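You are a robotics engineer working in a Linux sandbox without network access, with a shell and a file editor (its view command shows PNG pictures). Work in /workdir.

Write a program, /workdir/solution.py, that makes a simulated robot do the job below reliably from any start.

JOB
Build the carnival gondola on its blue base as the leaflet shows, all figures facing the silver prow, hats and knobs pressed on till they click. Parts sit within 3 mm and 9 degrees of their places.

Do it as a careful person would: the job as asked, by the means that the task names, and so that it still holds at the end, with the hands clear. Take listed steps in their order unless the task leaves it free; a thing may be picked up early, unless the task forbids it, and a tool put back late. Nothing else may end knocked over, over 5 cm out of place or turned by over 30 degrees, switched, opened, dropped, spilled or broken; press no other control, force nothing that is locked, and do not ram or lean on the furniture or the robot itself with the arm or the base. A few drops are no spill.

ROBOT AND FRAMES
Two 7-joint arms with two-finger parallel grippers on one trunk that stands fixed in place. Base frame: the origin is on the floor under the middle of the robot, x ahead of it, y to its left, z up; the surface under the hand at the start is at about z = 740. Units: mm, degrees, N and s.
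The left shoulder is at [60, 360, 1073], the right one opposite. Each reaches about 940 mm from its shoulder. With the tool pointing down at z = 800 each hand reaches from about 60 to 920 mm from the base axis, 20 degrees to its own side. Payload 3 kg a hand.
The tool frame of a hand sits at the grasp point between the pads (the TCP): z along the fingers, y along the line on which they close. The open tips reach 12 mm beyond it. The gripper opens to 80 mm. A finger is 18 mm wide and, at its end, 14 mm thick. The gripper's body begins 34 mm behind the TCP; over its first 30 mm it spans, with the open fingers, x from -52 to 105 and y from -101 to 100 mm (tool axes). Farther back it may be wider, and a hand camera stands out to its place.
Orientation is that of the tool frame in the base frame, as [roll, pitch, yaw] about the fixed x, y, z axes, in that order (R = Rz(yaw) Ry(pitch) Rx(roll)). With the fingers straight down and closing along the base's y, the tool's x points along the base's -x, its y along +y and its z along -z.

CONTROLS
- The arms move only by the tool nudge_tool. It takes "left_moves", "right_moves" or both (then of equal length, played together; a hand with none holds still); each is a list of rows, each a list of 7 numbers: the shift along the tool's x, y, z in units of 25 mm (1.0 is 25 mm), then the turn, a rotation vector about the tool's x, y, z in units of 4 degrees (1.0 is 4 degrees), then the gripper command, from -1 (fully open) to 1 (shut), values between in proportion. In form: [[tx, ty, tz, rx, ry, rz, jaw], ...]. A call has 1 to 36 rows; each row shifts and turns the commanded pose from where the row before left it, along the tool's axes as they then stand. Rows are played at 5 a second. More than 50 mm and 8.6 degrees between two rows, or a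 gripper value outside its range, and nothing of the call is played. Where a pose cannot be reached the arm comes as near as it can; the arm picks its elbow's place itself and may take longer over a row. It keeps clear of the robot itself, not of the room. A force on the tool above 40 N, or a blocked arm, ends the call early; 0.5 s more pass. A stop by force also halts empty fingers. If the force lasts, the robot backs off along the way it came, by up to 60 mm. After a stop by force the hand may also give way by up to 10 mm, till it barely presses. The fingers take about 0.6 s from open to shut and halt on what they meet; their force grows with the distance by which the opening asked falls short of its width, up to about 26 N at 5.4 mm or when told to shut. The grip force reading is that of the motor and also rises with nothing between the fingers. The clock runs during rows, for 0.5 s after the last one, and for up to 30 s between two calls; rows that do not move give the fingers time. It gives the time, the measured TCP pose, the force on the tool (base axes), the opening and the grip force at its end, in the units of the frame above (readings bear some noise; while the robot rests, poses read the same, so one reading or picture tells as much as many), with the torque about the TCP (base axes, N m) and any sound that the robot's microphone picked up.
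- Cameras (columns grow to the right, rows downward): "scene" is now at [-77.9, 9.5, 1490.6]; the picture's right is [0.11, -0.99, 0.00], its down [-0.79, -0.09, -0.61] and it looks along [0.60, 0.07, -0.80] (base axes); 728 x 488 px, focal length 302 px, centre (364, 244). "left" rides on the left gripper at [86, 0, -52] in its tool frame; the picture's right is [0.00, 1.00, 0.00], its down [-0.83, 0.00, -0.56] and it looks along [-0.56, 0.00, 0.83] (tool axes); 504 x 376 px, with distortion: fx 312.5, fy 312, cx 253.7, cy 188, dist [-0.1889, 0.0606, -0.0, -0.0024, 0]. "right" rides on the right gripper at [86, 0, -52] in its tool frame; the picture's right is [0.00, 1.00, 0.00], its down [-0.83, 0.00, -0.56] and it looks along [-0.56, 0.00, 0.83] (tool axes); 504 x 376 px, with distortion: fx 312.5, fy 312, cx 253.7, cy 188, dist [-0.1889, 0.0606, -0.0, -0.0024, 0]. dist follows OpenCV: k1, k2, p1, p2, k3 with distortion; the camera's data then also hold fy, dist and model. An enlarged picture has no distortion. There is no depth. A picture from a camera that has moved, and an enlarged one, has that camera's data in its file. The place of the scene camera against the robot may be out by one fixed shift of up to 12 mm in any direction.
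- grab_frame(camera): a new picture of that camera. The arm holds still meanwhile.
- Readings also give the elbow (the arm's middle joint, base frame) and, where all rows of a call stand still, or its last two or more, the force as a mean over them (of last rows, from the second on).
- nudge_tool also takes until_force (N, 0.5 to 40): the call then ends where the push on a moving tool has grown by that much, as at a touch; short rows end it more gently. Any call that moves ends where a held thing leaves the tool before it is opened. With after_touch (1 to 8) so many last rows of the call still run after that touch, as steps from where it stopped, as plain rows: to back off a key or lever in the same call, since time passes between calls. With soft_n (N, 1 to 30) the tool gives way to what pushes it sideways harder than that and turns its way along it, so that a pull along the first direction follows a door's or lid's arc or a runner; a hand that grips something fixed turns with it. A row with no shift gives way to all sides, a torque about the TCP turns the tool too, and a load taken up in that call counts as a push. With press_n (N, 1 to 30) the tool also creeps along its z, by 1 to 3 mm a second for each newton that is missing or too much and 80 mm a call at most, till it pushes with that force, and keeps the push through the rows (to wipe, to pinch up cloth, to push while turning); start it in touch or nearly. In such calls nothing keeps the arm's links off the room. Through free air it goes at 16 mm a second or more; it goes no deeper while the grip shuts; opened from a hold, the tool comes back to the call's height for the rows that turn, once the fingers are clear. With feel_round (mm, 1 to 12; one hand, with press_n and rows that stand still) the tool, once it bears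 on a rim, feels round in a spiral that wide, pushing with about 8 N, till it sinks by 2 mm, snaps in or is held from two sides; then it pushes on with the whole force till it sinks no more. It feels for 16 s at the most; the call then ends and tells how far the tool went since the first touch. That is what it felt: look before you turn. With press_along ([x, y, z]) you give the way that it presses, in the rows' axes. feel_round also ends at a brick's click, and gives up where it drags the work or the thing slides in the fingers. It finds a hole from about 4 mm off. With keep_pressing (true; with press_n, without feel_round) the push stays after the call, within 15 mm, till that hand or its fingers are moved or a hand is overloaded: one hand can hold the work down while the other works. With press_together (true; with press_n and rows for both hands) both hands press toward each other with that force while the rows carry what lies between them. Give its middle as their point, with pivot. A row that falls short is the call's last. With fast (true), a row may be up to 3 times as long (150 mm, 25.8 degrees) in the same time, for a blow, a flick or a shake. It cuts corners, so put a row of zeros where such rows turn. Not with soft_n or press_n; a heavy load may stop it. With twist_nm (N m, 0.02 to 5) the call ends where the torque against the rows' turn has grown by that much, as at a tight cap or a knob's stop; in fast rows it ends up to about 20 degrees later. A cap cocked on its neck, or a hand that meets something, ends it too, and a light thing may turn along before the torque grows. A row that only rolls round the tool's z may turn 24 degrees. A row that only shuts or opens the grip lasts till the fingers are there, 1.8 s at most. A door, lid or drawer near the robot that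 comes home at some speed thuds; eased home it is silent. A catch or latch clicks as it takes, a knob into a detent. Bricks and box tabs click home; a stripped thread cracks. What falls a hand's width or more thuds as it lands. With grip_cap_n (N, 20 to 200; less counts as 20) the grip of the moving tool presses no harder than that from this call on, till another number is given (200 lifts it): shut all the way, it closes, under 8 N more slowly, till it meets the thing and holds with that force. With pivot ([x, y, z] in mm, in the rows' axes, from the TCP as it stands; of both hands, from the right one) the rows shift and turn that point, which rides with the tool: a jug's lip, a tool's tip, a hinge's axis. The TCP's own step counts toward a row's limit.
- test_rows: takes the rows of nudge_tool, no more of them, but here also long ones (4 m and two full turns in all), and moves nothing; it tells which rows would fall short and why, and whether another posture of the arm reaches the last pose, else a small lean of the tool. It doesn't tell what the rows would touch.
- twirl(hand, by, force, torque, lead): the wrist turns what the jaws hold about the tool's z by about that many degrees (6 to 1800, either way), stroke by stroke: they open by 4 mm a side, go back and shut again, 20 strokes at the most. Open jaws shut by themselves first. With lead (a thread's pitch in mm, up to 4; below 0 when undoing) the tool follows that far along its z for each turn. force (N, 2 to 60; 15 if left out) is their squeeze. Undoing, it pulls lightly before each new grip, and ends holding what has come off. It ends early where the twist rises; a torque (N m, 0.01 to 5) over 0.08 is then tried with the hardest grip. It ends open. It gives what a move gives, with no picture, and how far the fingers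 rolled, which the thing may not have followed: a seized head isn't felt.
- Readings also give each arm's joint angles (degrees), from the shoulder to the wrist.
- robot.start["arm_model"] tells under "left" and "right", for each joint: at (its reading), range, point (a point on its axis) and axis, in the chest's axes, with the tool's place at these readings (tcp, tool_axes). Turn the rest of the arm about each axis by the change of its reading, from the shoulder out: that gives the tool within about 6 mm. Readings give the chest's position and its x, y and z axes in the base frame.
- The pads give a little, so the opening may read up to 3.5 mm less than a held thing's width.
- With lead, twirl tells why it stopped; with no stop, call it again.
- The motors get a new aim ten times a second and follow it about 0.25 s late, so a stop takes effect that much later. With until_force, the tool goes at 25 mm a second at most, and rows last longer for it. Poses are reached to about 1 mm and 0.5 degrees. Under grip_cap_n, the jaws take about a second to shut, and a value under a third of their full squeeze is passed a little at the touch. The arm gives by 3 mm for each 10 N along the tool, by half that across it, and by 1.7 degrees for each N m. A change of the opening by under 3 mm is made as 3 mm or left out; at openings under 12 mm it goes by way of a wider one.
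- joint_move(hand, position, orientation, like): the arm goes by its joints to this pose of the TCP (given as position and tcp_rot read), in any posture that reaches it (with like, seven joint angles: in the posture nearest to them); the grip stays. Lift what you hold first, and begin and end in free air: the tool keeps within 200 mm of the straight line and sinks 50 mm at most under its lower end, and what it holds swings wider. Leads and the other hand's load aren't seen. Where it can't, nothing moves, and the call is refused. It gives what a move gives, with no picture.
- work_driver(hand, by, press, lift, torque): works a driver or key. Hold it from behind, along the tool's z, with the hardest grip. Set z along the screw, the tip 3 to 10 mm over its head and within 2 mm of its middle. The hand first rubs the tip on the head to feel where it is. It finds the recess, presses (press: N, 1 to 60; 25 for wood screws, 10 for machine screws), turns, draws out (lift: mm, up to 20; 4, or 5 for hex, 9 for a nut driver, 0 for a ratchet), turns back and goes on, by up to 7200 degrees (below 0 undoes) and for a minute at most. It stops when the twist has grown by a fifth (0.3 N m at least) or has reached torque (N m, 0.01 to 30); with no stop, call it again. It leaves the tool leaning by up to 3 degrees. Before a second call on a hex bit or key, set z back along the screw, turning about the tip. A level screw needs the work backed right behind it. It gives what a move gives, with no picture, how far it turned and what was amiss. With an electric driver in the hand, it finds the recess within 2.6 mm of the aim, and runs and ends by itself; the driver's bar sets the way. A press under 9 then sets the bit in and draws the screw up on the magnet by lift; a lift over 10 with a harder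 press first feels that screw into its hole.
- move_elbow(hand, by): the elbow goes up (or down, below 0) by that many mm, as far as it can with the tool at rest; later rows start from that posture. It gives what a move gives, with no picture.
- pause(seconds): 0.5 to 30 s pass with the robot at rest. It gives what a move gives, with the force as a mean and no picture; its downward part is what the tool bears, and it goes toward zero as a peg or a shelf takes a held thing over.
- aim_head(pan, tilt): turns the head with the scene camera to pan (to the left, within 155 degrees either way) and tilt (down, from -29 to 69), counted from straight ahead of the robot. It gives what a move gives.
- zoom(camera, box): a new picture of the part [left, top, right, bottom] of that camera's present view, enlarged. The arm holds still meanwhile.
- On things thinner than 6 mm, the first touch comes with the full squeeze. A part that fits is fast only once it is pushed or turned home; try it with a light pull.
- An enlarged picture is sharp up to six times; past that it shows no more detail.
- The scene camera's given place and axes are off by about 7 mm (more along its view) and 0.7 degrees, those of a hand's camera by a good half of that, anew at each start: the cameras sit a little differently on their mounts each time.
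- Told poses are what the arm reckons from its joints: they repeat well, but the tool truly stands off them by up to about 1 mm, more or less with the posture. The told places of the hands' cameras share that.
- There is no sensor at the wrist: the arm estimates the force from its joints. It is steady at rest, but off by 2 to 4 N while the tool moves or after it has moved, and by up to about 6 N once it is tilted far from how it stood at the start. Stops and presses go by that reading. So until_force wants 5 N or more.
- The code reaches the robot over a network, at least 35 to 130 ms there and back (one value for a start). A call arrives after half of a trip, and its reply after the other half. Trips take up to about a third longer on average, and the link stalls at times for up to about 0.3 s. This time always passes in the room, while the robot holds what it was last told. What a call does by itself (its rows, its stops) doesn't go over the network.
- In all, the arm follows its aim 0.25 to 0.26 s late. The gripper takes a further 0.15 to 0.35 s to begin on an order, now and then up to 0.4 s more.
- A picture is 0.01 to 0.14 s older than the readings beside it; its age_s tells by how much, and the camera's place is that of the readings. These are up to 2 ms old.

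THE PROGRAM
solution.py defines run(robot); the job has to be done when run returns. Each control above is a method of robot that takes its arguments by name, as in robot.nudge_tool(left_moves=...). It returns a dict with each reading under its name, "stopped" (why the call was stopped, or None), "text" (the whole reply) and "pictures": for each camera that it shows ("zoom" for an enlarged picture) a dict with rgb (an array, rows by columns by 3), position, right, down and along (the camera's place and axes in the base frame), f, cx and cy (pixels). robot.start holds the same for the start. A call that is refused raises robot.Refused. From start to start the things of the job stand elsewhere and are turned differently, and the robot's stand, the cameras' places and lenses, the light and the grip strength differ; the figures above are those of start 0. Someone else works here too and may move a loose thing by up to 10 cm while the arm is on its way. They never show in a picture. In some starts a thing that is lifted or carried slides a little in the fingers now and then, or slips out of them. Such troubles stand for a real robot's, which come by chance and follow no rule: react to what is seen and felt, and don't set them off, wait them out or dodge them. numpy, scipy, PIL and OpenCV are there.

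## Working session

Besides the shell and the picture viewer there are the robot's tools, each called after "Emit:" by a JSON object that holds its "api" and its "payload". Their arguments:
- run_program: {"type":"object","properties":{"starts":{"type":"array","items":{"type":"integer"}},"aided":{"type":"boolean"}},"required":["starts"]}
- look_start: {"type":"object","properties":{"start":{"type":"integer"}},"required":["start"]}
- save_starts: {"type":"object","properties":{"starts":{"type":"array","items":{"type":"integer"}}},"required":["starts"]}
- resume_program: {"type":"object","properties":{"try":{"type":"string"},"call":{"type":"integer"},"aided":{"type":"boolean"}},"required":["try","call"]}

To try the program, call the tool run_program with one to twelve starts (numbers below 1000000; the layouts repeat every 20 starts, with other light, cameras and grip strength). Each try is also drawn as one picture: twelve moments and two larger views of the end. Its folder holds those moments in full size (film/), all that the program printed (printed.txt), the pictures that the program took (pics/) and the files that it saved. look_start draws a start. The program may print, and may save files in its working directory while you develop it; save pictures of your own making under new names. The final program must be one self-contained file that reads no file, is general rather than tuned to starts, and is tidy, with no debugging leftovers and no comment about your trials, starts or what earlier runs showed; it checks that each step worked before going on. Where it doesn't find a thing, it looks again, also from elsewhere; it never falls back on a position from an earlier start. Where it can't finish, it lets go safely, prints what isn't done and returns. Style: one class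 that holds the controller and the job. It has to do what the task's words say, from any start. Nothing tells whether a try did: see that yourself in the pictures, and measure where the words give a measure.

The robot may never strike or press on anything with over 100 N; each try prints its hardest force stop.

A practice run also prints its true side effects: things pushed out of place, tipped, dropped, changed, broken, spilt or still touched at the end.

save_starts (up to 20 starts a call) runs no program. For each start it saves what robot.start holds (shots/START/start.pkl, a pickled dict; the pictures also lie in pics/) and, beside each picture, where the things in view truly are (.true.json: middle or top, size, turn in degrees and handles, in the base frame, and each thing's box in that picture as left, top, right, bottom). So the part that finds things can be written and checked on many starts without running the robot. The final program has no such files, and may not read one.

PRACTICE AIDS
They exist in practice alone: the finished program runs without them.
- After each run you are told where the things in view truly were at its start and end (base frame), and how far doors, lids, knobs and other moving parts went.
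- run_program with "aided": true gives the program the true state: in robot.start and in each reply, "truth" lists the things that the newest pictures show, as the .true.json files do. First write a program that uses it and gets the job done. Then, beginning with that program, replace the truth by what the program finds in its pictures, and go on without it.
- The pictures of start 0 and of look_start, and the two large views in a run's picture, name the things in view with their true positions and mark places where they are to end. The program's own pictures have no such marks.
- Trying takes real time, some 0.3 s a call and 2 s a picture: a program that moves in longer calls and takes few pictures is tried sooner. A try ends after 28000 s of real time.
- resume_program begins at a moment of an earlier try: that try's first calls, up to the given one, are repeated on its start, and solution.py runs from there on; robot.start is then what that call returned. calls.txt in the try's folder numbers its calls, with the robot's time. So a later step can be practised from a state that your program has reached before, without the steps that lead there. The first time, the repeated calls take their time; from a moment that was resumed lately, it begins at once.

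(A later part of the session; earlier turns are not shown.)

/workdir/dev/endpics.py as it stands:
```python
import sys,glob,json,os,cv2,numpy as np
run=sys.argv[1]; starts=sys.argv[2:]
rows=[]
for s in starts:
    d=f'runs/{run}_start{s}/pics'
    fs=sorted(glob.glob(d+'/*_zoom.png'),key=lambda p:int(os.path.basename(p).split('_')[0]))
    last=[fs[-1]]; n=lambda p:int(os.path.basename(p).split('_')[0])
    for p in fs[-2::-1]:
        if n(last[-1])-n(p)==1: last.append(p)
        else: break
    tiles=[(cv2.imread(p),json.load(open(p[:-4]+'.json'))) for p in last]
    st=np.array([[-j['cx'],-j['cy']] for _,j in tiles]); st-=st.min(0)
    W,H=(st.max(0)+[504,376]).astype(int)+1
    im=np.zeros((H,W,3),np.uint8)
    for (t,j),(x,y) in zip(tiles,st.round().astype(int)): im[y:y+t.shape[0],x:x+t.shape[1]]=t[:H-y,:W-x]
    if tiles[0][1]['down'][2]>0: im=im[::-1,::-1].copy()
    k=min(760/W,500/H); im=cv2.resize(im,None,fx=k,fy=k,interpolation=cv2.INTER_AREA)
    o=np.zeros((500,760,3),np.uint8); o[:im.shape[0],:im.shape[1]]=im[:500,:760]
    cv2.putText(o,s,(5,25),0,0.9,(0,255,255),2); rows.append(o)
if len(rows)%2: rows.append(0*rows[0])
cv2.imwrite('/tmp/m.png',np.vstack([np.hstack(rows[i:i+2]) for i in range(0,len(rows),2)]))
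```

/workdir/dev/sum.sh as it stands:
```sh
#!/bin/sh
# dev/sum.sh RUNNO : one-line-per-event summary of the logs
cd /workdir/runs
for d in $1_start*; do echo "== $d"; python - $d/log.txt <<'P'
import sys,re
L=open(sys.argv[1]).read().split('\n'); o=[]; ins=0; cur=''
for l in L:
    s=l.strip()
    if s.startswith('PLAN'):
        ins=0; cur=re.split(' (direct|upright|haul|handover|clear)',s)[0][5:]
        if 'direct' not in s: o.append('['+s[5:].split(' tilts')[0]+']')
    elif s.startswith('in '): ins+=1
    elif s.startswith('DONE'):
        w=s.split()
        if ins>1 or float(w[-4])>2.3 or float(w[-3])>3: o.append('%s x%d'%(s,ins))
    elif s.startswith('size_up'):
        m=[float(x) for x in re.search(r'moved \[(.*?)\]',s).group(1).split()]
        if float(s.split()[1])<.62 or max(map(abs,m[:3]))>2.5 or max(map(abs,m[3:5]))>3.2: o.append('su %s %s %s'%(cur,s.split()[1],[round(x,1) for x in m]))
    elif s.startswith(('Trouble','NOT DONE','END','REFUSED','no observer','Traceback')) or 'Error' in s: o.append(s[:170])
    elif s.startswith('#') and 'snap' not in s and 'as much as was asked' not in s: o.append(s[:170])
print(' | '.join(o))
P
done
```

Emit:
{"api": "run_program", "payload": {"starts": [242,246,243,229,230,231,232,233,234,235]}}

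```text
start 242: the program ran to its end; ended at 1271 s after 757 calls; force stops 0; side effects: none; picture: runs/032_start242/film.png
truly, at the start (base frame, mm): gondola hull middle [396.0, -20.0, 773.0], turned -90.0 degrees; red seat middle [417.0, 293.0, 772.0], turned -95.0 degrees; pink lady figure middle [435.0, 333.0, 776.0], turned 91.0 degrees; purple gentleman figure middle [328.0, 161.0, 776.0], turned 84.0 degrees; striped gondolier figure middle [339.0, 77.0, 776.0], turned -129.0 degrees; silver prow comb middle [583.0, -269.0, 793.0], turned -90.0 degrees; gold stern curl middle [523.0, -260.0, 783.0], turned -90.0 degrees; wooden oar middle [463.0, -279.0, 797.0], turned -90.0 degrees; little lantern middle [615.0, -318.0, 775.0], turned -77.0 degrees; red striped pole middle [533.0, -365.0, 810.0], turned -90.0 degrees; blue striped pole middle [468.0, -365.0, 810.0], turned -90.0 degrees; straw hat middle [600.0, 244.0, 756.0], turned 1.0 degrees; black hat middle [533.0, 329.0, 757.0], turned -90.0 degrees; gold knob middle [399.0, -363.0, 758.0], turned 32.0 degrees; gold knob middle [429.0, -255.0, 758.0], turned -157.0 degrees; canal base middle [533.0, -20.0, 763.0], turned -90.0 degrees
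truly, at the end (base frame, mm): gondola hull middle [525.0, -19.0, 789.0], turned -90.0 degrees; red seat middle [524.0, 17.0, 796.0], turned -90.0 degrees; pink lady figure middle [524.0, 14.0, 812.0], turned -90.0 degrees; purple gentleman figure middle [525.0, -47.0, 800.0], turned -90.0 degrees; striped gondolier figure middle [525.0, 61.0, 823.0], turned -91.0 degrees; silver prow comb middle [525.0, -148.0, 827.0], turned -90.0 degrees; gold stern curl middle [525.0, 99.0, 817.0], turned -90.0 degrees; wooden oar middle [487.0, 93.0, 796.0], turned -90.0 degrees; little lantern middle [525.0, -104.0, 807.0], turned -90.0 degrees; red striped pole middle [580.0, 15.0, 809.0], turned -55.0 degrees; blue striped pole middle [580.0, -59.0, 809.0], turned -53.0 degrees; straw hat middle [525.0, 61.0, 848.0], turned -16.0 degrees; black hat middle [525.0, -50.0, 826.0], turned -90.0 degrees; gold knob middle [580.0, 15.0, 868.0], turned 13.0 degrees; red tape gun middle [487.0, -786.0, 769.0], turned 10.0 degrees

start 246: the program ran to its end; ended at 1284 s after 775 calls; force stops 0; side effects: none; picture: runs/032_start246/film.png
truly, at the start (base frame, mm): gondola hull middle [396.0, -20.0, 773.0], turned -90.0 degrees; red seat middle [444.0, 381.0, 772.0], turned -106.0 degrees; pink lady figure middle [310.0, 5.0, 776.0], turned 9.0 degrees; purple gentleman figure middle [616.0, 248.0, 776.0], turned 65.0 degrees; striped gondolier figure middle [339.0, 230.0, 776.0], turned 103.0 degrees; silver prow comb middle [583.0, -270.0, 793.0], turned -90.0 degrees; gold stern curl middle [523.0, -261.0, 783.0], turned -90.0 degrees; wooden oar middle [463.0, -280.0, 797.0], turned -90.0 degrees; little lantern middle [672.0, -302.0, 764.0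], turned -153.0 degrees; red striped pole middle [533.0, -365.0, 810.0], turned -90.0 degrees; blue striped pole middle [468.0, -365.0, 810.0], turned -90.0 degrees; straw hat middle [705.0, 313.0, 745.0], turned -136.0 degrees; black hat middle [533.0, 329.0, 757.0], turned -90.0 degrees; gold knob middle [433.0, -362.0, 758.0], turned 169.0 degrees; canal base middle [533.0, -20.0, 763.0], turned -90.0 degrees; gondola work board middle [458.0, -20.0, 754.0], turned -90.0 degrees
truly, at the end (base frame, mm): gondola hull middle [525.0, -20.0, 789.0], turned -90.0 degrees; red seat middle [525.0, 16.0, 796.0], turned -90.0 degrees; pink lady figure middle [525.0, 13.0, 812.0], turned -89.0 degrees; purple gentleman figure middle [524.0, -48.0, 800.0], turned -90.0 degrees; striped gondolier figure middle [525.0, 60.0, 823.0], turned -89.0 degrees; silver prow comb middle [524.0, -149.0, 827.0], turned -90.0 degrees; gold stern curl middle [525.0, 98.0, 817.0], turned -90.0 degrees; wooden oar middle [487.0, 93.0, 796.0], turned -90.0 degrees; little lantern middle [525.0, -106.0, 807.0], turned 179.0 degrees; red striped pole middle [580.0, 15.0, 809.0], turned -52.0 degrees; blue striped pole middle [580.0, -60.0, 809.0], turned -63.0 degrees; straw hat middle [525.0, 60.0, 847.0], turned -165.0 degrees; black hat middle [524.0, -52.0, 826.0], turned -92.0 degrees; gold knob middle [580.0, 15.0, 868.0], turned 11.0 degrees; red tape gun middle [487.0, -786.0, 769.0], turned 10.0 degrees

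start 243: the program ran to its end; ended at 1277 s after 815 calls; force stops 0; side effects: none; picture: runs/032_start243/film.png
truly, at the start (base frame, mm): gondola hull middle [396.0, 30.0, 773.0], turned -90.0 degrees; red seat middle [653.0, 357.0, 755.0], turned 134.0 degrees; pink lady figure middle [608.0, 283.0, 776.0], turned 97.0 degrees; purple gentleman figure middle [452.0, 313.0, 776.0], turned -73.0 degrees; striped gondolier figure middle [532.0, 461.0, 765.0], turned 27.0 degrees; silver prow comb middle [583.0, -220.0, 793.0], turned -90.0 degrees; gold stern curl middle [523.0, -211.0, 783.0], turned -90.0 degrees; wooden oar middle [463.0, -230.0, 797.0], turned -90.0 degrees; little lantern middle [560.0, -247.0, 775.0], turned -72.0 degrees; red striped pole middle [533.0, -315.0, 810.0], turned -90.0 degrees; blue striped pole middle [468.0, -315.0, 810.0], turned -90.0 degrees; straw hat middle [324.0, 204.0, 756.0], turned -28.0 degrees; black hat middle [533.0, 379.0, 757.0], turned -90.0 degrees; canal base middle [533.0, 30.0, 763.0], turned -90.0 degrees; gondola work board middle [458.0, 30.0, 754.0], turned -90.0 degrees; folded teal t-shirt middle [613.0, -505.0, 771.0], turned -89.0 degrees
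truly, at the end (base frame, mm): gondola hull middle [525.0, 29.0, 789.0], turned -90.0 degrees; red seat middle [525.0, 66.0, 796.0], turned -90.0 degrees; pink lady figure middle [525.0, 63.0, 812.0], turned -90.0 degrees; purple gentleman figure middle [525.0, 1.0, 800.0], turned -90.0 degrees; striped gondolier figure middle [525.0, 110.0, 823.0], turned -92.0 degrees; silver prow comb middle [526.0, -99.0, 827.0], turned -90.0 degrees; gold stern curl middle [525.0, 147.0, 817.0], turned -90.0 degrees; wooden oar middle [487.0, 142.0, 797.0], turned -90.0 degrees; red striped pole middle [580.0, 64.0, 809.0], turned -38.0 degrees; blue striped pole middle [580.0, -11.0, 809.0], turned -64.0 degrees; straw hat middle [525.0, 110.0, 847.0], turned -41.0 degrees; black hat middle [526.0, -2.0, 825.0], turned -90.0 degrees; gold knob middle [580.0, 64.0, 868.0], turned 6.0 degrees; red tape gun middle [487.0, -736.0, 769.0], turned 10.0 degrees; brown carton left bottom flap middle [408.0, -910.0, 748.0], turned to 0.0 degrees (shut 90.0, open 0.0)
truly, parts that move: brown carton left bottom flap turns from 90 (shut) to 0 (open) degrees: 0 at the start, 0 to 0 on the way, 0 at the end

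start 229: the program ran to its end; ended at 1113 s after 740 calls; force stops 0; side effects: none; picture: runs/032_start229/film.png
truly, at the start (base frame, mm): gondola hull middle [446.0, -20.0, 773.0], turned -90.0 degrees; red seat middle [531.0, 263.0, 772.0], turned -99.0 degrees; pink lady figure middle [706.0, 248.0, 749.0], turned 93.0 degrees; purple gentleman figure middle [442.0, 273.0, 776.0], turned 2.0 degrees; striped gondolier figure middle [417.0, 213.0, 776.0], turned -118.0 degrees; silver prow comb middle [633.0, -269.0, 793.0], turned -90.0 degrees; gold stern curl middle [573.0, -260.0, 783.0], turned -90.0 degrees; wooden oar middle [513.0, -279.0, 797.0], turned -90.0 degrees; little lantern middle [676.0, -351.0, 764.0], turned -142.0 degrees; red striped pole middle [583.0, -365.0, 810.0], turned -90.0 degrees; blue striped pole middle [518.0, -365.0, 810.0], turned -90.0 degrees; straw hat middle [612.0, 229.0, 756.0], turned 153.0 degrees; black hat middle [583.0, 329.0, 757.0], turned -90.0 degrees; gold knob middle [606.0, -239.0, 758.0], turned -78.0 degrees; canal base middle [583.0, -20.0, 763.0], turned -90.0 degrees; gondola work board middle [508.0, -20.0, 754.0], turned -90.0 degrees
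truly, at the end (base frame, mm): gondola hull middle [575.0, -21.0, 789.0], turned -90.0 degrees; red seat middle [575.0, 16.0, 796.0], turned -90.0 degrees; pink lady figure middle [575.0, 13.0, 812.0], turned -91.0 degrees; purple gentleman figure middle [576.0, -48.0, 800.0], turned -89.0 degrees; striped gondolier figure middle [575.0, 59.0, 823.0], turned -90.0 degrees; silver prow comb middle [576.0, -149.0, 827.0], turned -90.0 degrees; gold stern curl middle [575.0, 98.0, 817.0], turned -90.0 degrees; wooden oar middle [537.0, 92.0, 796.0], turned -90.0 degrees; red striped pole middle [630.0, 14.0, 809.0], turned -64.0 degrees; blue striped pole middle [630.0, -61.0, 809.0], turned -63.0 degrees; straw hat middle [575.0, 59.0, 847.0], turned 137.0 degrees; black hat middle [576.0, -52.0, 825.0], turned -90.0 degrees; gold knob middle [630.0, 14.0, 868.0], turned -62.0 degrees

start 230: the program ran to its end; ended at 1214 s after 766 calls; force stops 0; side effects: none; picture: runs/032_start230/film.png
truly, at the start (base frame, mm): gondola hull middle [552.0, -52.0, 773.0], turned -84.0 degrees; red seat middle [726.0, 200.0, 772.0], turned -117.0 degrees; pink lady figure middle [489.0, -107.0, 776.0], turned -88.0 degrees; purple gentleman figure middle [572.0, 307.0, 776.0], turned -21.0 degrees; striped gondolier figure middle [780.0, 161.0, 765.0], turned 117.0 degrees; silver prow comb middle [733.0, -319.0, 793.0], turned -90.0 degrees; gold stern curl middle [673.0, -310.0, 783.0], turned -90.0 degrees; wooden oar middle [613.0, -329.0, 797.0], turned -90.0 degrees; little lantern middle [756.0, -417.0, 775.0], turned -55.0 degrees; red striped pole middle [683.0, -415.0, 810.0], turned -90.0 degrees; blue striped pole middle [618.0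, -415.0, 810.0], turned -90.0 degrees; straw hat middle [764.0, 267.0, 756.0], turned -21.0 degrees; black hat middle [683.0, 279.0, 757.0], turned -90.0 degrees; gold knob middle [766.0, -365.0, 758.0], turned 39.0 degrees; gold knob middle [669.0, -388.0, 758.0], turned -19.0 degrees; gondola work board middle [608.0, -70.0, 754.0], turned -90.0 degrees
truly, at the end (base frame, mm): gondola hull middle [675.0, -70.0, 789.0], turned -90.0 degrees; red seat middle [674.0, -34.0, 796.0], turned -90.0 degrees; pink lady figure middle [674.0, -37.0, 812.0], turned -90.0 degrees; purple gentleman figure middle [675.0, -98.0, 800.0], turned -90.0 degrees; striped gondolier figure middle [675.0, 10.0, 823.0], turned -90.0 degrees; silver prow comb middle [676.0, -199.0, 827.0], turned -90.0 degrees; gold stern curl middle [674.0, 48.0, 817.0], turned -90.0 degrees; wooden oar middle [637.0, 43.0, 796.0], turned -90.0 degrees; little lantern middle [676.0, -156.0, 807.0], turned 0.0 degrees; red striped pole middle [730.0, -35.0, 809.0], turned -58.0 degrees; blue striped pole middle [730.0, -110.0, 809.0], turned -75.0 degrees; straw hat middle [675.0, 10.0, 847.0], turned -41.0 degrees; black hat middle [675.0, -102.0, 825.0], turned -91.0 degrees; gold knob middle [730.0, -35.0, 868.0], turned -70.0 degrees

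start 231: the program ran to its end; ended at 1700 s after 987 calls; force stops 0; side effects: none; picture: runs/032_start231/film.png
truly, at the start (base frame, mm): gondola hull middle [396.0, 80.0, 773.0], turned -90.0 degrees; red seat middle [340.0, 340.0, 772.0], turned 158.0 degrees; pink lady figure middle [655.0, 296.0, 765.0], turned -155.0 degrees; purple gentleman figure middle [317.0, 128.0, 776.0], turned -100.0 degrees; striped gondolier figure middle [528.0, 479.0, 776.0], turned -93.0 degrees; silver prow comb middle [583.0, -169.0, 793.0], turned -90.0 degrees; gold stern curl middle [523.0, -160.0, 783.0], turned -90.0 degrees; wooden oar middle [463.0, -179.0, 797.0], turned -90.0 degrees; little lantern middle [646.0, -203.0, 764.0], turned 142.0 degrees; red striped pole middle [533.0, -265.0, 810.0], turned -90.0 degrees; blue striped pole middle [468.0, -265.0, 810.0], turned -90.0 degrees; straw hat middle [327.0, 76.0, 756.0], turned -131.0 degrees; black hat middle [533.0, 429.0, 757.0], turned -90.0 degrees; canal base middle [533.0, 80.0, 763.0], turned -90.0 degrees; gondola work board middle [458.0, 80.0, 754.0], turned -90.0 degrees; folded teal t-shirt middle [613.0, -454.0, 771.0], turned -89.0 degrees
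truly, at the end (base frame, mm): gondola hull middle [525.0, 81.0, 789.0], turned -90.0 degrees; red seat middle [525.0, 118.0, 796.0], turned -90.0 degrees; pink lady figure middle [525.0, 115.0, 812.0], turned -91.0 degrees; purple gentleman figure middle [525.0, 54.0, 800.0], turned -90.0 degrees; striped gondolier figure middle [525.0, 162.0, 823.0], turned -90.0 degrees; silver prow comb middle [525.0, -47.0, 827.0], turned -90.0 degrees; gold stern curl middle [525.0, 200.0, 817.0], turned -90.0 degrees; wooden oar middle [487.0, 194.0, 796.0], turned -90.0 degrees; little lantern middle [525.0, -4.0, 807.0], turned 90.0 degrees; red striped pole middle [580.0, 116.0, 809.0], turned -138.0 degrees; blue striped pole middle [580.0, 41.0, 809.0], turned -63.0 degrees; straw hat middle [525.0, 162.0, 847.0], turned -132.0 degrees; black hat middle [522.0, 55.0, 825.0], turned 150.0 degrees; gold knob middle [580.0, 116.0, 868.0], turned -56.0 degrees; red tape gun middle [487.0, -686.0, 769.0], turned 10.0 degrees; brown carton left bottom flap middle [408.0, -860.0, 748.0], turned to 0.0 degrees (shut 90.0, open 0.0)
truly, parts that move: brown carton left bottom flap turns from 90 (shut) to 0 (open) degrees: 0 at the start, 0 to 0 on the way, 0 at the end

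start 232: the program ran to its end; ended at 1188 s after 764 calls; force stops 0; side effects: none; picture: runs/032_start232/film.png
truly, at the start (base frame, mm): gondola hull middle [383.0, -158.0, 773.0], turned 89.0 degrees; red seat middle [528.0, 265.0, 772.0], turned -8.0 degrees; pink lady figure middle [346.0, 136.0, 776.0], turned 94.0 degrees; purple gentleman figure middle [655.0, 358.0, 749.0], turned -93.0 degrees; striped gondolier figure middle [436.0, 262.0, 776.0], turned -42.0 degrees; silver prow comb middle [583.0, -269.0, 793.0], turned -90.0 degrees; gold stern curl middle [523.0, -260.0, 783.0], turned -90.0 degrees; wooden oar middle [463.0, -279.0, 797.0], turned -90.0 degrees; little lantern middle [655.0, -298.0, 764.0], turned 166.0 degrees; red striped pole middle [533.0, -365.0, 810.0], turned -90.0 degrees; blue striped pole middle [468.0, -365.0, 810.0], turned -90.0 degrees; straw hat middle [684.0, 297.0, 745.0], turned 162.0 degrees; black hat middle [533.0, 329.0, 757.0], turned -90.0 degrees; gold knob middle [536.0, -333.0, 758.0], turned 176.0 degrees; gold knob middle [426.0, -356.0, 758.0], turned -56.0 degrees; folded teal t-shirt middle [613.0, -554.0, 771.0], turned -89.0 degrees
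truly, at the end (base frame, mm): gondola hull middle [525.0, -20.0, 789.0], turned -90.0 degrees; red seat middle [525.0, 16.0, 796.0], turned -90.0 degrees; pink lady figure middle [524.0, 13.0, 812.0], turned -89.0 degrees; purple gentleman figure middle [525.0, -48.0, 800.0], turned -90.0 degrees; striped gondolier figure middle [525.0, 60.0, 823.0], turned -90.0 degrees; silver prow comb middle [525.0, -148.0, 827.0], turned -90.0 degrees; gold stern curl middle [525.0, 98.0, 817.0], turned -90.0 degrees; wooden oar middle [487.0, 93.0, 796.0], turned -90.0 degrees; little lantern middle [526.0, -105.0, 807.0], turned 179.0 degrees; red striped pole middle [580.0, 15.0, 809.0], turned -73.0 degrees; blue striped pole middle [580.0, -59.0, 809.0], turned -49.0 degrees; straw hat middle [525.0, 60.0, 847.0], turned 149.0 degrees; black hat middle [525.0, -52.0, 826.0], turned -90.0 degrees; gold knob middle [580.0, -59.0, 868.0], turned -75.0 degrees; gold knob middle [580.0, 15.0, 868.0], turned 95.0 degrees; red tape gun middle [487.0, -786.0, 769.0], turned 10.0 degrees

start 233: the program ran to its end; ended at 1227 s after 738 calls; force stops 0; side effects: none; picture: runs/032_start233/film.png
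truly, at the start (base frame, mm): gondola hull middle [396.0, -20.0, 773.0], turned -90.0 degrees; red seat middle [402.0, 204.0, 772.0], turned 144.0 degrees; pink lady figure middle [594.0, 317.0, 776.0], turned 42.0 degrees; purple gentleman figure middle [668.0, 209.0, 765.0], turned -21.0 degrees; striped gondolier figure middle [416.0, 277.0, 776.0], turned -83.0 degrees; silver prow comb middle [583.0, -269.0, 793.0], turned -90.0 degrees; gold stern curl middle [523.0, -260.0, 783.0], turned -90.0 degrees; wooden oar middle [463.0, -279.0, 797.0], turned -90.0 degrees; little lantern middle [630.0, -332.0, 764.0], turned -131.0 degrees; red striped pole middle [533.0, -365.0, 810.0], turned -90.0 degrees; blue striped pole middle [468.0, -365.0, 810.0], turned -90.0 degrees; straw hat middle [587.0, 366.0, 756.0], turned -59.0 degrees; black hat middle [533.0, 329.0, 757.0], turned -90.0 degrees; gold knob middle [426.0, -340.0, 758.0], turned 156.0 degrees; gold knob middle [371.0, -251.0, 758.0], turned -16.0 degrees; canal base middle [533.0, -20.0, 763.0], turned -90.0 degrees
truly, at the end (base frame, mm): gondola hull middle [525.0, -20.0, 789.0], turned -90.0 degrees; red seat middle [526.0, 16.0, 796.0], turned -90.0 degrees; pink lady figure middle [525.0, 13.0, 812.0], turned -89.0 degrees; purple gentleman figure middle [525.0, -49.0, 800.0], turned -90.0 degrees; striped gondolier figure middle [526.0, 60.0, 823.0], turned -90.0 degrees; silver prow comb middle [524.0, -149.0, 827.0], turned -90.0 degrees; gold stern curl middle [526.0, 98.0, 817.0], turned -91.0 degrees; wooden oar middle [487.0, 93.0, 796.0], turned -90.0 degrees; little lantern middle [524.0, -105.0, 807.0], turned -90.0 degrees; red striped pole middle [580.0, 15.0, 809.0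], turned -71.0 degrees; blue striped pole middle [580.0, -60.0, 809.0], turned -62.0 degrees; straw hat middle [526.0, 60.0, 847.0], turned -89.0 degrees; black hat middle [525.0, -52.0, 825.0], turned -91.0 degrees; gold knob middle [580.0, 15.0, 868.0], turned 33.0 degrees; red tape gun middle [487.0, -786.0, 769.0], turned 10.0 degrees

start 234: the program ran to its end; ended at 952 s after 650 calls; force stops 0; side effects: none; picture: runs/032_start234/film.png
truly, at the start (base frame, mm): gondola hull middle [496.0, -70.0, 773.0], turned -90.0 degrees; red seat middle [660.0, 363.0, 761.0], turned 122.0 degrees; pink lady figure middle [576.0, 336.0, 776.0], turned -46.0 degrees; purple gentleman figure middle [551.0, 269.0, 776.0], turned 9.0 degrees; striped gondolier figure middle [686.0, 156.0, 776.0], turned -113.0 degrees; silver prow comb middle [683.0, -319.0, 793.0], turned -90.0 degrees; gold stern curl middle [623.0, -310.0, 783.0], turned -90.0 degrees; wooden oar middle [563.0, -329.0, 797.0], turned -90.0 degrees; little lantern middle [751.0, -419.0, 764.0], turned -78.0 degrees; red striped pole middle [633.0, -415.0, 810.0], turned -90.0 degrees; blue striped pole middle [568.0, -415.0, 810.0], turned -90.0 degrees; straw hat middle [826.0, 247.0, 745.0], turned 108.0 degrees; black hat middle [633.0, 279.0, 757.0], turned -90.0 degrees; gold knob middle [612.0, -362.0, 758.0], turned 14.0 degrees; gold knob middle [516.0, -289.0, 758.0], turned -2.0 degrees; canal base middle [633.0, -70.0, 763.0], turned -90.0 degrees
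truly, at the end (base frame, mm): gondola hull middle [625.0, -69.0, 789.0], turned -90.0 degrees; red seat middle [625.0, -32.0, 796.0], turned -90.0 degrees; pink lady figure middle [625.0, -35.0, 812.0], turned -90.0 degrees; purple gentleman figure middle [625.0, -97.0, 800.0], turned -91.0 degrees; striped gondolier figure middle [626.0, 11.0, 823.0], turned -90.0 degrees; silver prow comb middle [624.0, -197.0, 827.0], turned -90.0 degrees; gold stern curl middle [626.0, 49.0, 817.0], turned -90.0 degrees; wooden oar middle [587.0, 43.0, 796.0], turned -90.0 degrees; little lantern middle [625.0, -154.0, 807.0], turned -1.0 degrees; red striped pole middle [680.0, -34.0, 809.0], turned -48.0 degrees; blue striped pole middle [680.0, -109.0, 809.0], turned -82.0 degrees; straw hat middle [626.0, 11.0, 847.0], turned 79.0 degrees; black hat middle [625.0, -100.0, 825.0], turned -93.0 degrees; gold knob middle [680.0, -34.0, 868.0], turned -53.0 degrees

start 235: the program ran to its end; ended at 1085 s after 698 calls; force stops 0; side effects: none; picture: runs/032_start235/film.png
truly, at the start (base frame, mm): gondola hull middle [404.0, 42.0, 773.0], turned 93.0 degrees; red seat middle [634.0, 244.0, 768.0], turned -125.0 degrees; pink lady figure middle [480.0, 409.0, 765.0], turned 33.0 degrees; purple gentleman figure middle [310.0, 4.0, 776.0], turned -133.0 degrees; striped gondolier figure middle [327.0, 162.0, 776.0], turned -71.0 degrees; silver prow comb middle [583.0, -269.0, 793.0], turned -90.0 degrees; gold stern curl middle [523.0, -260.0, 783.0], turned -90.0 degrees; wooden oar middle [463.0, -279.0, 797.0], turned -90.0 degrees; little lantern middle [648.0, -308.0, 764.0], turned 161.0 degrees; red striped pole middle [533.0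, -365.0, 810.0], turned -90.0 degrees; blue striped pole middle [468.0, -365.0, 810.0], turned -90.0 degrees; straw hat middle [434.0, 320.0, 756.0], turned 101.0 degrees; black hat middle [533.0, 329.0, 757.0], turned -90.0 degrees; gold knob middle [530.0, -307.0, 758.0], turned 35.0 degrees; canal base middle [533.0, -20.0, 763.0], turned -90.0 degrees; gondola work board middle [458.0, -20.0, 754.0], turned -90.0 degrees
truly, at the end (base frame, mm): gondola hull middle [525.0, -19.0, 789.0], turned -90.0 degrees; red seat middle [526.0, 17.0, 796.0], turned -90.0 degrees; pink lady figure middle [526.0, 14.0, 812.0], turned -90.0 degrees; purple gentleman figure middle [526.0, -48.0, 800.0], turned -90.0 degrees; striped gondolier figure middle [525.0, 60.0, 823.0], turned -90.0 degrees; silver prow comb middle [525.0, -148.0, 827.0], turned -90.0 degrees; gold stern curl middle [525.0, 99.0, 817.0], turned -90.0 degrees; wooden oar middle [487.0, 93.0, 796.0], turned -90.0 degrees; little lantern middle [525.0, -104.0, 807.0], turned 179.0 degrees; red striped pole middle [580.0, 15.0, 809.0], turned -45.0 degrees; blue striped pole middle [581.0, -60.0, 809.0], turned -60.0 degrees; straw hat middle [525.0, 60.0, 847.0], turned 84.0 degrees; black hat middle [526.0, -51.0, 825.0], turned -92.0 degrees; gold knob middle [580.0, 15.0, 868.0], turned 78.0 degrees; red tape gun middle [487.0, -786.0, 769.0], turned 10.0 degrees
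```

```bash
cd /workdir; dev/sum.sh 032; python dev/endpics.py 032 242 246 243 229 230 231
```

```text
== 032_start229
[lady upright left 3.87 37 37] | DONE red pole 0.96 0.2 t 863.6 x2 | [second knob haul right 3.81 27 34] | END not done: [] t 1112.7 cpu 176
== 032_start230
DONE oar 2.03 2.4 t 871.1 x3 | [first knob haul right 2.73 27 34] | [second knob haul right 2.48 34 34] | END not done: [] t 1214.1 cpu 300
== 032_start231
DONE curl 0.63 1.0 t 348.3 x2 | # 471 joint_move ['stopped (left hand): the held thing left the tool; the commanded pose is now the measured one'] | Trouble: the black hat slipped out of the fingers | [black hat handover left 3.39 48 48] | [red pole handover right 1.51 31 31] | su red pole 0.74 [0.1, 0.2, 6.5, 0.1, 0.5, -2.2] | su red pole 0.73 [-0.1, 0.1, 6.6, 0.0, -0.1, -9.2] | Trouble: the red pole does not go in | # 728 nudge_tool ['heard: thud'] | # 779 nudge_tool ['stopped in row 4 (right hand): the held thing left the tool; the commanded pose is now the measured one'] | Trouble: the red pole slipped out of the fingers | su blue pole 0.94 [-0.4, 2.1, 3.6, -0.1, -0.1, 4.3] | NOT DONE blue pole 4.39 0.1 t 1524.8 | END not done: [] t 1700.4 cpu 426
== 032_start232
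[gentleman upright left 3.93 37 37] | su first knob 0.61 [0.1, 0.9, -0.1, -0.1, -0.4, -0.3] | su first knob 0.46 [-0.8, -0.1, -0.9, -3.7, -4.6, -0.1] | NOT DONE first knob 2.72 6.6 t 978.6 | [second knob haul right 4.2 32 39] | Trouble: the fingers met something beside the second knob | [second knob haul right 4.61 31 38] | END not done: [] t 1187.7 cpu 198
== 032_start233
Trouble: the hull is not where it was | END not done: [] t 1226.9 cpu 322
== 032_start234
END not done: [] t 952.3 cpu 144
== 032_start235
END not done: [] t 1085.2 cpu 164
== 032_start242
Trouble: SABOTAGE seat | [seat upright right 4.76 53 53] | END not done: [] t 1271.1 cpu 235
== 032_start243
[seat haul left 2.36 57 64] | [seat upright left 4.74 53 53] | Trouble: the seat is not where it was | [seat upright left 5.81 41 53] | su oar 0.59 [1.6, 0.8, 1.7, 1.9, 1.7, 1.6] | NOT DONE oar 1.42 3.0 t 961.1 | [second knob haul right 4.2 37 37] | END not done: [] t 1276.5 cpu 262
== 032_start246
su curl 1.03 [0.1, -0.5, 2.9, -0.1, 0.2, 0.0] | Trouble: SABOTAGE seat | [seat handover right 1.89 54 54] | DONE oar 2.08 2.0 t 1009.1 x2 | END not done: [] t 1283.9 cpu 277
```

View /tmp/m.png

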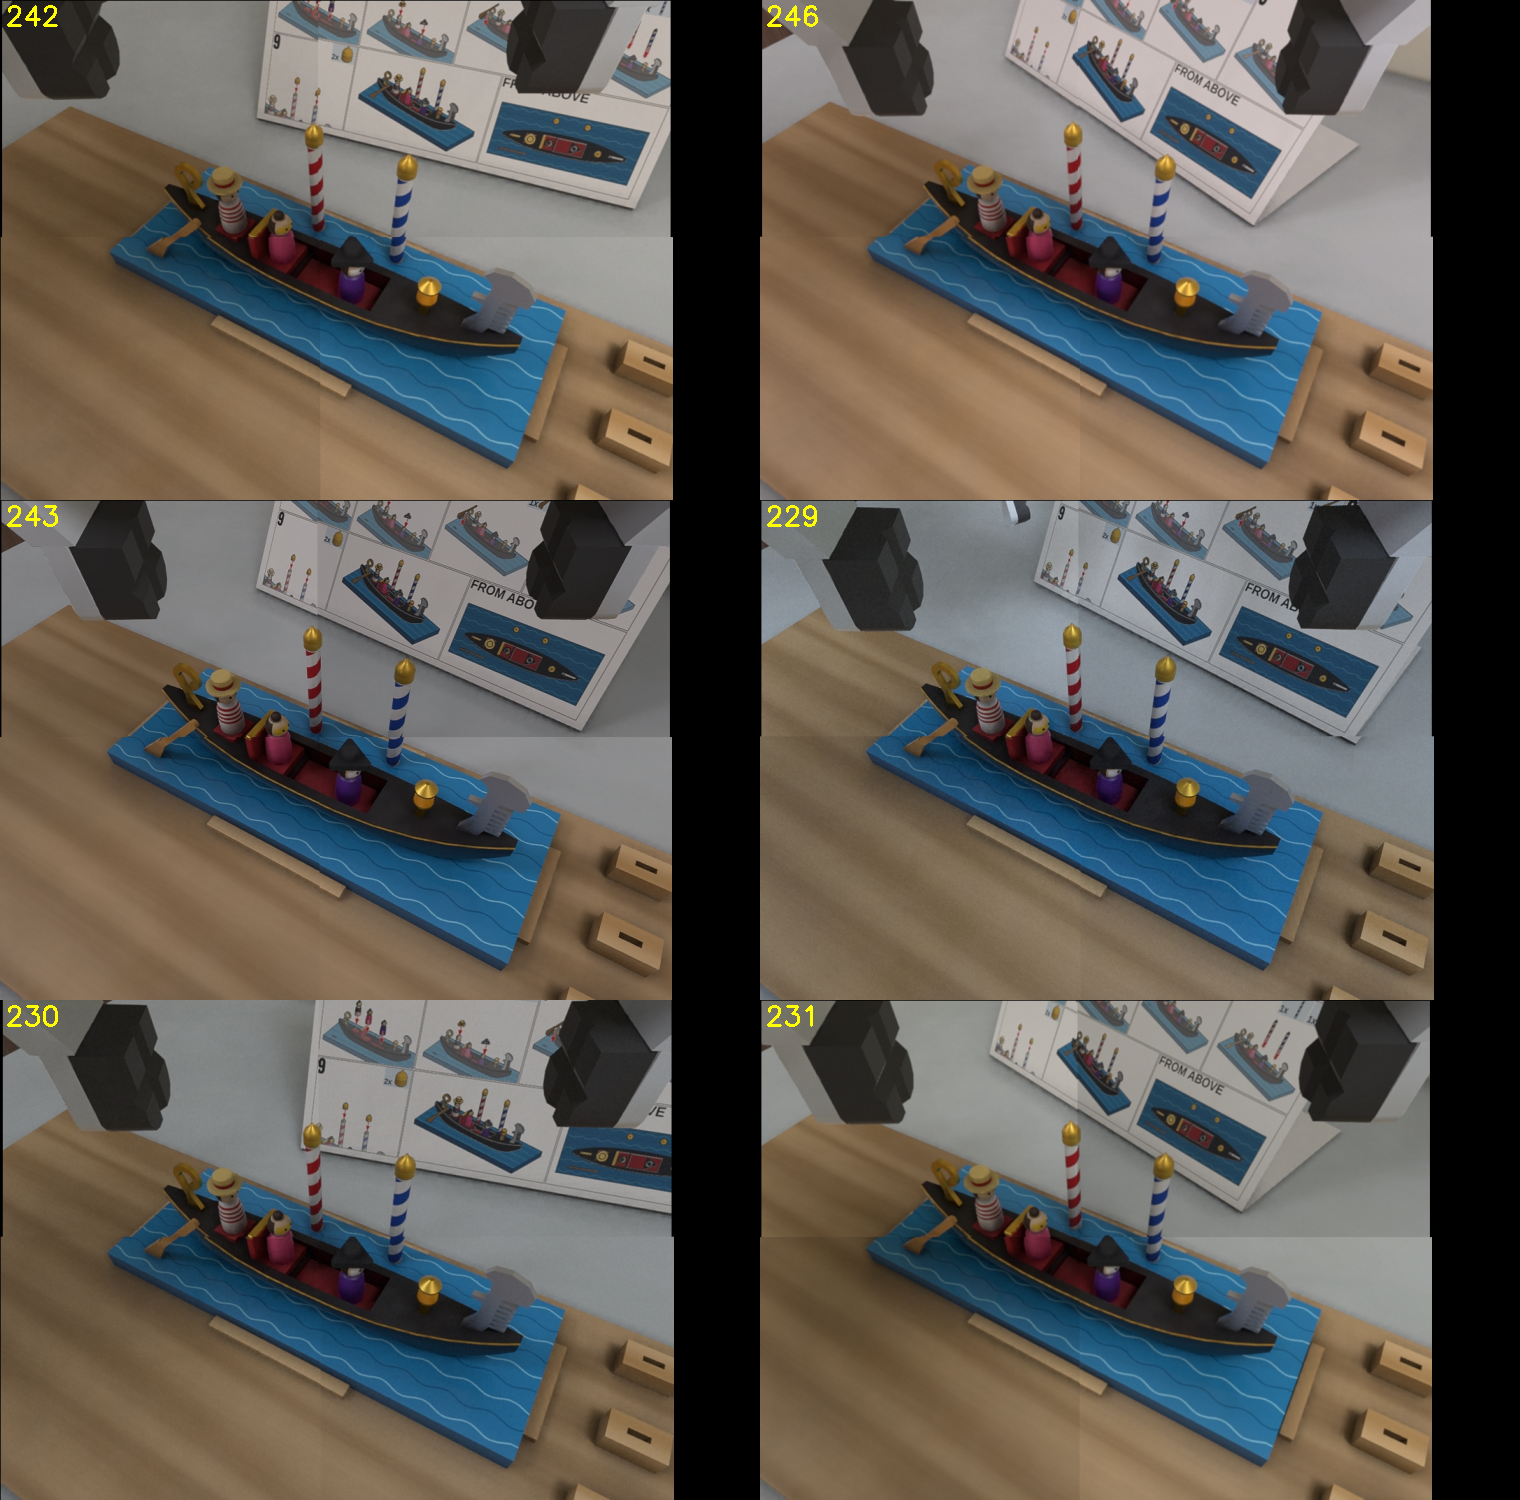

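```bash
cd /workdir; grep -n "inspect seat\|PLAN seat" runs/032_start24[236]/log.txt | cut -c1-200; grep -n "red pole" runs/032_start231/log.txt | head -3;  awk '/DONE oar/{f=1} f' runs/032_start231/log.txt | cut -c1-260 | head -70; ls runs/032_start231/recog runs/032_start231/show | tr '\n' ' '
```

```text
runs/032_start242/log.txt:25:   inspect seat 2 0.84 [417.06 293.14 749.94   0.5    0.23 -95.64] 
runs/032_start242/log.txt:59:PLAN seat direct right 0.31 53 53 tilts [0, 0] call 223
runs/032_start242/log.txt:65:   inspect seat 2 1.0 [ 341.52 -140.57  764.88  -68.49  -69.65  -69.21] 
runs/032_start242/log.txt:66:PLAN seat upright right 4.76 53 53 tilts [30, 60] call 267
runs/032_start242/log.txt:70:   inspect seat 2 0.93 [ 343.17 -117.62  749.87   -0.05    0.27   60.09] 
runs/032_start242/log.txt:71:PLAN seat direct left 0.67 53 53 tilts [8, 8] call 297
runs/032_start243/log.txt:24:   inspect seat 2 1.11 [638.45 371.52 755.95  99.76 -42.36 100.34] 
runs/032_start243/log.txt:58:PLAN seat haul left 2.36 57 64 tilts [0, 0] call 224
runs/032_start243/log.txt:61:   inspect seat 2 0.99 [ 325.49  -83.69  766.74 -103.78  -37.48 -104.61] 
runs/032_start243/log.txt:62:PLAN seat upright left 4.74 53 53 tilts [22, 67] call 255
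runs/032_start243/log.txt:66:   inspect seat 2 0.03 [321.13 -52.71 785.67   9.5  123.55   4.92] 
runs/032_start243/log.txt:67:   inspect seat 3 0.03 [356.15 -60.75 764.24 -87.45  -1.07 155.7 ] 
runs/032_start243/log.txt:69:   inspect seat 2 0.95 [ 340.64   17.5   766.81 -116.24  -20.79 -116.53] 
runs/032_start243/log.txt:70:PLAN seat upright left 5.81 41 53 tilts [22, 67] call 296
runs/032_start243/log.txt:73:   inspect seat 2 0.94 [342.74 -70.83 751.75   0.04   0.03 179.89] 
runs/032_start243/log.txt:74:PLAN seat direct left 0.38 53 53 tilts [0, 0] call 321
runs/032_start246/log.txt:25:   inspect seat 2 1.0 [ 443.96  381.04  749.52    0.36   -0.11 -105.4 ] 
runs/032_start246/log.txt:59:PLAN seat direct left 0.54 53 53 tilts [7, 8] call 240
runs/032_start246/log.txt:65:   inspect seat 2 1.01 [ 339.37 -115.62  768.67   36.79  123.41  -17.71] 
runs/032_start246/log.txt:66:PLAN seat handover right 1.89 54 54 tilts [20, 20] call 286
5:   spot red pole [0.97]
21:   inspect red pole 2 0.87 [ 533.35 -264.59  876.3  -112.11  140.77   -0.01] 
149:PLAN red pole handover right 1.51 31 31 tilts [0, 81] call 625
   DONE oar 2.05 2.4 t 1095.0
PLAN red pole handover right 1.51 31 31 tilts [0, 81] call 625
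   pregrasp 0.81 [-0.79 -1.05 -0.41]
   grip 10.9 11 [-0.53 -0.31 -0.31 -0.04  0.   -0.  ]
   size_up 0.93 [0.67 0.51] moved [-0.43 -1.08  1.45  0.03 -0.08 -1.22] drift [0.75 0.25 1.08]
   grip 10.9 11 [-0.32 -0.07  0.26 -0.04  0.1  -0.02]
   size_up 0.74 [0.5  0.37 0.44 0.34 0.86 0.93 0.87 0.93] moved [ 0.05  0.21  6.49  0.05  0.46 -2.19] drift [-1.17  0.05 -1.39] rel [ 1.11  0.59 38.63  0.11  0.3   0.  ] par [-0.97 -0.38  0.41 -0.04 -0.04  0.12]
   size_up 0.73 [0.51 0.53 0.46 0.44 0.82 0.92 0.88 0.92] moved [-0.12  0.12  6.62  0.01 -0.08 -9.17] drift [-1.22 -0.02 -1.29] rel [ 0.11  0.83 26.11  0.36 -0.26 -0.  ] par [-0.99 -0.54  0.85 -0.1   0.01  0.16]
   in 4.51 [-0.59  0.65 -4.51 -0.    0.09  0.01] [-3.4, 1.9, 9.6]
   size_up 0.86 [0.57 0.6  0.57 0.51 0.85 0.92 0.84 0.92] moved [ 0.11 -0.27 -0.43 -0.1  -0.11  4.01] drift [-0.64 -0.41 -1.36] rel [-0.48  0.   28.81 -0.25 -0.04  0.  ] par [-1.05 -0.5   0.63  0.05 -0.05  0.1 ]
   size_up 0.84 [0.54 0.58 0.56 0.6  0.84 0.92 0.84 0.91] moved [ 0.09 -0.07  0.07 -0.12  0.15 -1.14] drift [-0.3  -0.08 -1.64] rel [-0.77  0.1  20.6  -0.22  0.07  0.  ] par [-1.17 -0.33  0.61 -0.01  0.01  0.17]
   # 689 nudge_tool ["stopped in row 15 (left hand): the force on the tool changed by as much as was asked; the commanded pose now lies on the row's line, as far along as the tool got"]
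   in 11.9 [  0.1    0.76 -11.9    0.28   0.16   0.24] [1.3, 0.2, 2.0]
   size_up 0.82 [0.57 0.59 0.5  0.51 0.86 0.92 0.85 0.91] moved [-0.26  0.03 -0.15  0.03 -0.04  3.07] drift [-0.69  0.15 -1.76] rel [-0.4   0.61 28.22  0.15 -0.15 -0.  ] par [-1.01 -0.36  0.33  0.08 -0.05  0.06]
   size_up 0.82 [0.57 0.61 0.51 0.46 0.82 0.92 0.8  0.89] moved [-0.32 -0.    0.64  0.03  0.29  6.76] drift [-0.6   0.59 -1.6 ] rel [-0.75  0.1  20.16  0.29  0.06  0.  ] par [-1.22 -0.55  0.83 -0.04 -0.01  0.14]
   # 703 nudge_tool ["stopped in row 23 (left hand): the force on the tool changed by as much as was asked; the commanded pose now lies on the row's line, as far along as the tool got"]
   in 4.76 [-0.07  0.15 -4.76 -0.29 -0.   -0.29] [0.9, 0.6, 1.7]
   size_up 0.85 [0.59 0.57 0.54 0.57 0.81 0.93 0.82 0.87] moved [ 0.45  0.07 -0.8   0.15 -0.62 -3.76] drift [-0.67  1.28 -2.8 ] rel [ 0.13  0.07 27.8   0.11 -0.78 -0.  ] par [-1.17 -0.61  0.59 -0.04  0.02  0.11]
   size_up 0.84 [0.69 0.73 0.46 0.5  0.81 0.94 0.75 0.73] moved [-1.95 -0.62  2.38 -0.19  0.45 -1.88] drift [ 4.53  5.84 -6.53] rel [-1.54 -0.68 21.54 -0.13  0.1   0.  ] par [-1.27 -0.62  1.12 -0.15  0.06  0.12]
   # 717 nudge_tool ["stopped in row 16 (left hand): the force on the tool changed by as much as was asked; the commanded pose now lies on the row's line, as far along as the tool got"]
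   in 13.43 [  0.08   0.38 -13.44   0.09  -0.36   0.06] [-1.2, 1.0, 1.3]
Trouble: the red pole does not go in
   # 727 nudge_tool ["stopped in row 10 (left hand): the force on the tool changed by as much as was asked; the commanded pose now lies on the row's line, as far along as the tool got"]
   # 728 nudge_tool ['heard: thud']
   base [533.34  82.28 765.72  -0.     0.   -89.88] [0.72 0.7 ]
   inspect red pole 2 0.27 [ 336.34  -84.91  828.98 -102.15  -31.4   -10.11] 
   inspect red pole 3 0.2 [ 339.46  -93.18  835.22  -39.09 -117.17  -79.71] 
   spot red pole [0.03 0.02 1.02]
   inspect red pole 2 0.98 [ 374.87 -136.83  754.74  -90.37   18.24   41.69] 
PLAN red pole direct right 3.26 31 31 tilts [44, 45] call 767
   pregrasp 1.18 [ 0.9  -0.71  0.4 ]
   grip 9.5 11 [ 1.24  0.02 -2.76  0.16  0.17 -0.06]
   # 779 nudge_tool ['stopped in row 4 (right hand): the held thing left the tool; the commanded pose is now the measured one']
Trouble: the red pole slipped out of the fingers
   base [533.82  80.57 767.23  -0.     0.   -89.9 ] [0.68 0.69]
   spot red pole [0.04 0.02 0.97]
   inspect red pole 2 1.17 [ 381.8  -133.22  755.19  -83.36   55.24   75.73] 
PLAN red pole direct right 4.36 31 31 tilts [45, 45] call 803
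   pregrasp 1.11 [ 0.36 -0.48  0.62]
   # 809 nudge_tool ["stopped in row 11 (right hand): the force on the tool changed by as much as was asked; the commanded pose now lies on the row's line, as far along as the tool got"]
   grip 9.5 11 [ 1.5  -0.35 -2.07 -0.08  0.05 -0.02]
   size_up 1.08 [0.63 0.77 0.7  0.81 0.78 0.9  0.78 0.87] moved [-1.22 -0.22  0.49  0.24 -0.1  -2.79] drift [-0.02 -0.63  1.13] rel [-1.98  0.22 30.77  0.5  -0.    0.  ] par [-0.57  0.07  2.41  0.02  0.02 -0.01]
   size_up 1.05 [0.57 0.74 0.73 0.8  0.79 0.93 0.8  0.88] moved [-0.05  0.1   0.2   0.05  0.06  5.18] drift [-0.12 -1.    0.85] rel [-0.58 -0.2  19.45  0.09  0.21 -0.  ] par [-0.54 -0.15  2.27  0.06 -0.02  0.03]
   in -0.14 [ 0.08 -0.39  0.09 -0.19  0.11 -0.03] [3.2, 1.9, 1.5]
   size_up 0.97 [0.54 0.72 0.71 0.73 0.65 0.91 0.72 0.87] moved [-1.19 -0.3   0.02 -0.07  0.45 -0.87] drift [ 0.31 -0.77  1.4 ] rel [-0.27  0.07 -0.53  0.06 -0.22 -0.  ] par [-0.17  0.76  2.82  0.61 -0.4   0.28]
   DONE red pole 0.72 0.2 t 1463.2
PLAN blue pole direct left 0.0 31 31 tilts [0, 0] call 838
   pregrasp 1.19 [0.19 0.45 0.17]
   grip 10.9 11 [ 0.6  -0.42 -0.3  -0.04  0.    0.03]
   size_up 1.00 [0.69 0.78 0.52 0.59 0.87 0.94 0.75 0.87] moved [-0.08 -0.64  0.05 -0.48 -0.23 -2.2 ] drift [-2.41 -0.3   0.09] rel [ 0.65 -1.91 32.43 -0.65 -0.3   0.  ] par [-0.89 -0.05  0.62 -0.07  0.06  0.15]
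   size_up 0.99 [0.73 0.82 0.49 0.53 0.83 0.93 0.79 0.78] moved [-0.17  0.45  1.28 -0.25 -0.09 -5.94] drift [ 2.1   3.77 -4.1 ] rel [ 0.51  0.06 20.82 -0.49 -0.32 -0.  ] par [-1.47 -0.45  1.1  -0.11  0.15  0.21]
   in 0.43 [ 0.03  0.23 -0.43 -0.09 -0.08  0.07] [-0.3, 1.4, 1.3]
   size_up 0.94 [0.6  0.86 0.57 0.6  0.89 0.92 0.71 0.73] moved [-0.42  2.08  3.6  -0.08 -0.1   4.31] drift [ 3.88  6.13 -5.17] rel [-0.39  2.2   3.7  -0.12 -0.03  0.  ] par [-1.39 -0.31  0.99 -0.04  0.19  0.17]
   NOT DONE blue pole 4.39 0.1 t 1524.8
   inspect blue pole 2 0.59 [ 580.65   41.53  857.9  -179.87   -5.85   -0.03] 
   inspect blue pole 3 1.12 [579.93  41.84 753.1    0.06   0.09  21.07] 
PLAN first knob direct right 3.49 34 34 tilts [30, 60] call 891
   pregrasp 1.15 [ 1.96 -1.07  2.66]
   grip 13.3 14 [ 0.33  0.16 -0.04 -0.02  0.12  0.03]
   size_up 0.98 [0.76 0.78 0.8  0.65] moved [ 0.32 -0.05  0.09 -0.51  0.04 -0.22] drift [-0.12 -0.64  1.41] rel [ 1.01  0.53 25.45 -0.5   0.17  0.  ] par [ 0.23 -0.1  -0.06  0.3   0.14 -0.68]
   size_up 1.02 [0.76 0.83 0.84 0.71] moved [ 0.11  0.28  0.04  0.2   0.11 -0.33] drift [-0.08 -0.58  1.68] rel [ 0.36 -0.51 12.66  0.13  0.12  0.  ] par [ 0.2  -0.17  0.03  0.46  0.14 -1.67]
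   in 1.38 [-1.41 -0.68 -0.29  0.02 -0.07 -0.26] [2.0, 0.1, 5.0]
   size_up 1.07 [0.82 0.74 0.76 0.59] moved [-0.03 -0.17  1.22 -1.07  0.84 -0.66] drift [ 0.02 -0.6   1.5 ] rel [-0.09 -0.16  1.28 -0.6   0.57 -0.  ] par [ 0.21 -0.12 -0.03  0.33 -0.39 -2.82]
   DONE first knob 1.28 0.8 t 1597.2
   touch right [-0.22 -0.45 -0.68 -0.2   0.1  -0.1 ] [1.7, -0.1, 2.4]
   press 12 False [-0.47 -0.31 -0.08  0.1  -0.1  -0.1 ] [1.6, -0.2, 11.8]
   # 931 nudge_tool ['heard: snap']
   press 19 True [-0.66 -0.36  1.32  0.3  -0.2  -0.1 ] [1.1, 0.5, 19.8]
PLAN second knob direct right 3.29 34 34 tilts [37, 53] call 932
   pregrasp 1.15 [ 0.87 -2.08  2.72]
runs/032_start231/recog: 000_hull.pkl 001_redpole.pkl 002_firstknob.pkl 003_secondknob.pkl 004_blackhat.pkl 005_blackhat.pkl 006_blackhat.pkl 007_blackhat.pkl 008_blackhat.pkl 009_redpole.pkl 010_redpole.pkl 011_redpole.pkl 012_redpole.pkl 013_bluepole.pkl  runs/032_start231/show: 001_hull.png 002_hull.png 003_hull.png 004_hull.png 005_curl.png 006_curl.png 007_curl.png 008_curl.png 009_curl.png 010_curl.png 011_comb.png 012_comb.png 013_comb.png 014_comb.png 015_seat.png 016_seat.png 017_seat.png 018_seat.png 019_lantern.png 020_lantern.png 021_lantern.png 022_lantern.png 023_gondolier.png 024_gondolier.png 025_gondolier.png 026_gondolier.png 027_lady.png 028_lady.png 029_lady.png 030_lady.png 031_gentleman.png 032_gentleman.png 033_gentleman.png 034_gentleman.png 035_strawhat.png 036_strawhat.png 037_strawhat.png 038_strawhat.png 039_blackhat.png 040_blackhat.png 041_blackhat.png 042_blackhat.png 043_blackhat.png 044_blackhat.png 045_oar.png 046_oar.png 047_oar.png 048_oar.png 049_redpole.png 050_redpole.png 051_redpole.png 052_redpole.png 053_redpole.png 054_redpole.png 055_redpole.png 056_redpole.png 057_redpole.png 058_redpole.png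 059_redpole.png 060_redpole.png 061_redpole.png 062_redpole.png 063_redpole.png 064_bluepole.png 065_bluepole.png 066_bluepole.png 067_bluepole.png 068_firstknob.png 069_firstknob.png 070_firstknob.png 071_firstknob.png 072_secondknob.png 073_secondknob.png 074_secondknob.png 075_secondknob.png 076_hull.png 
```

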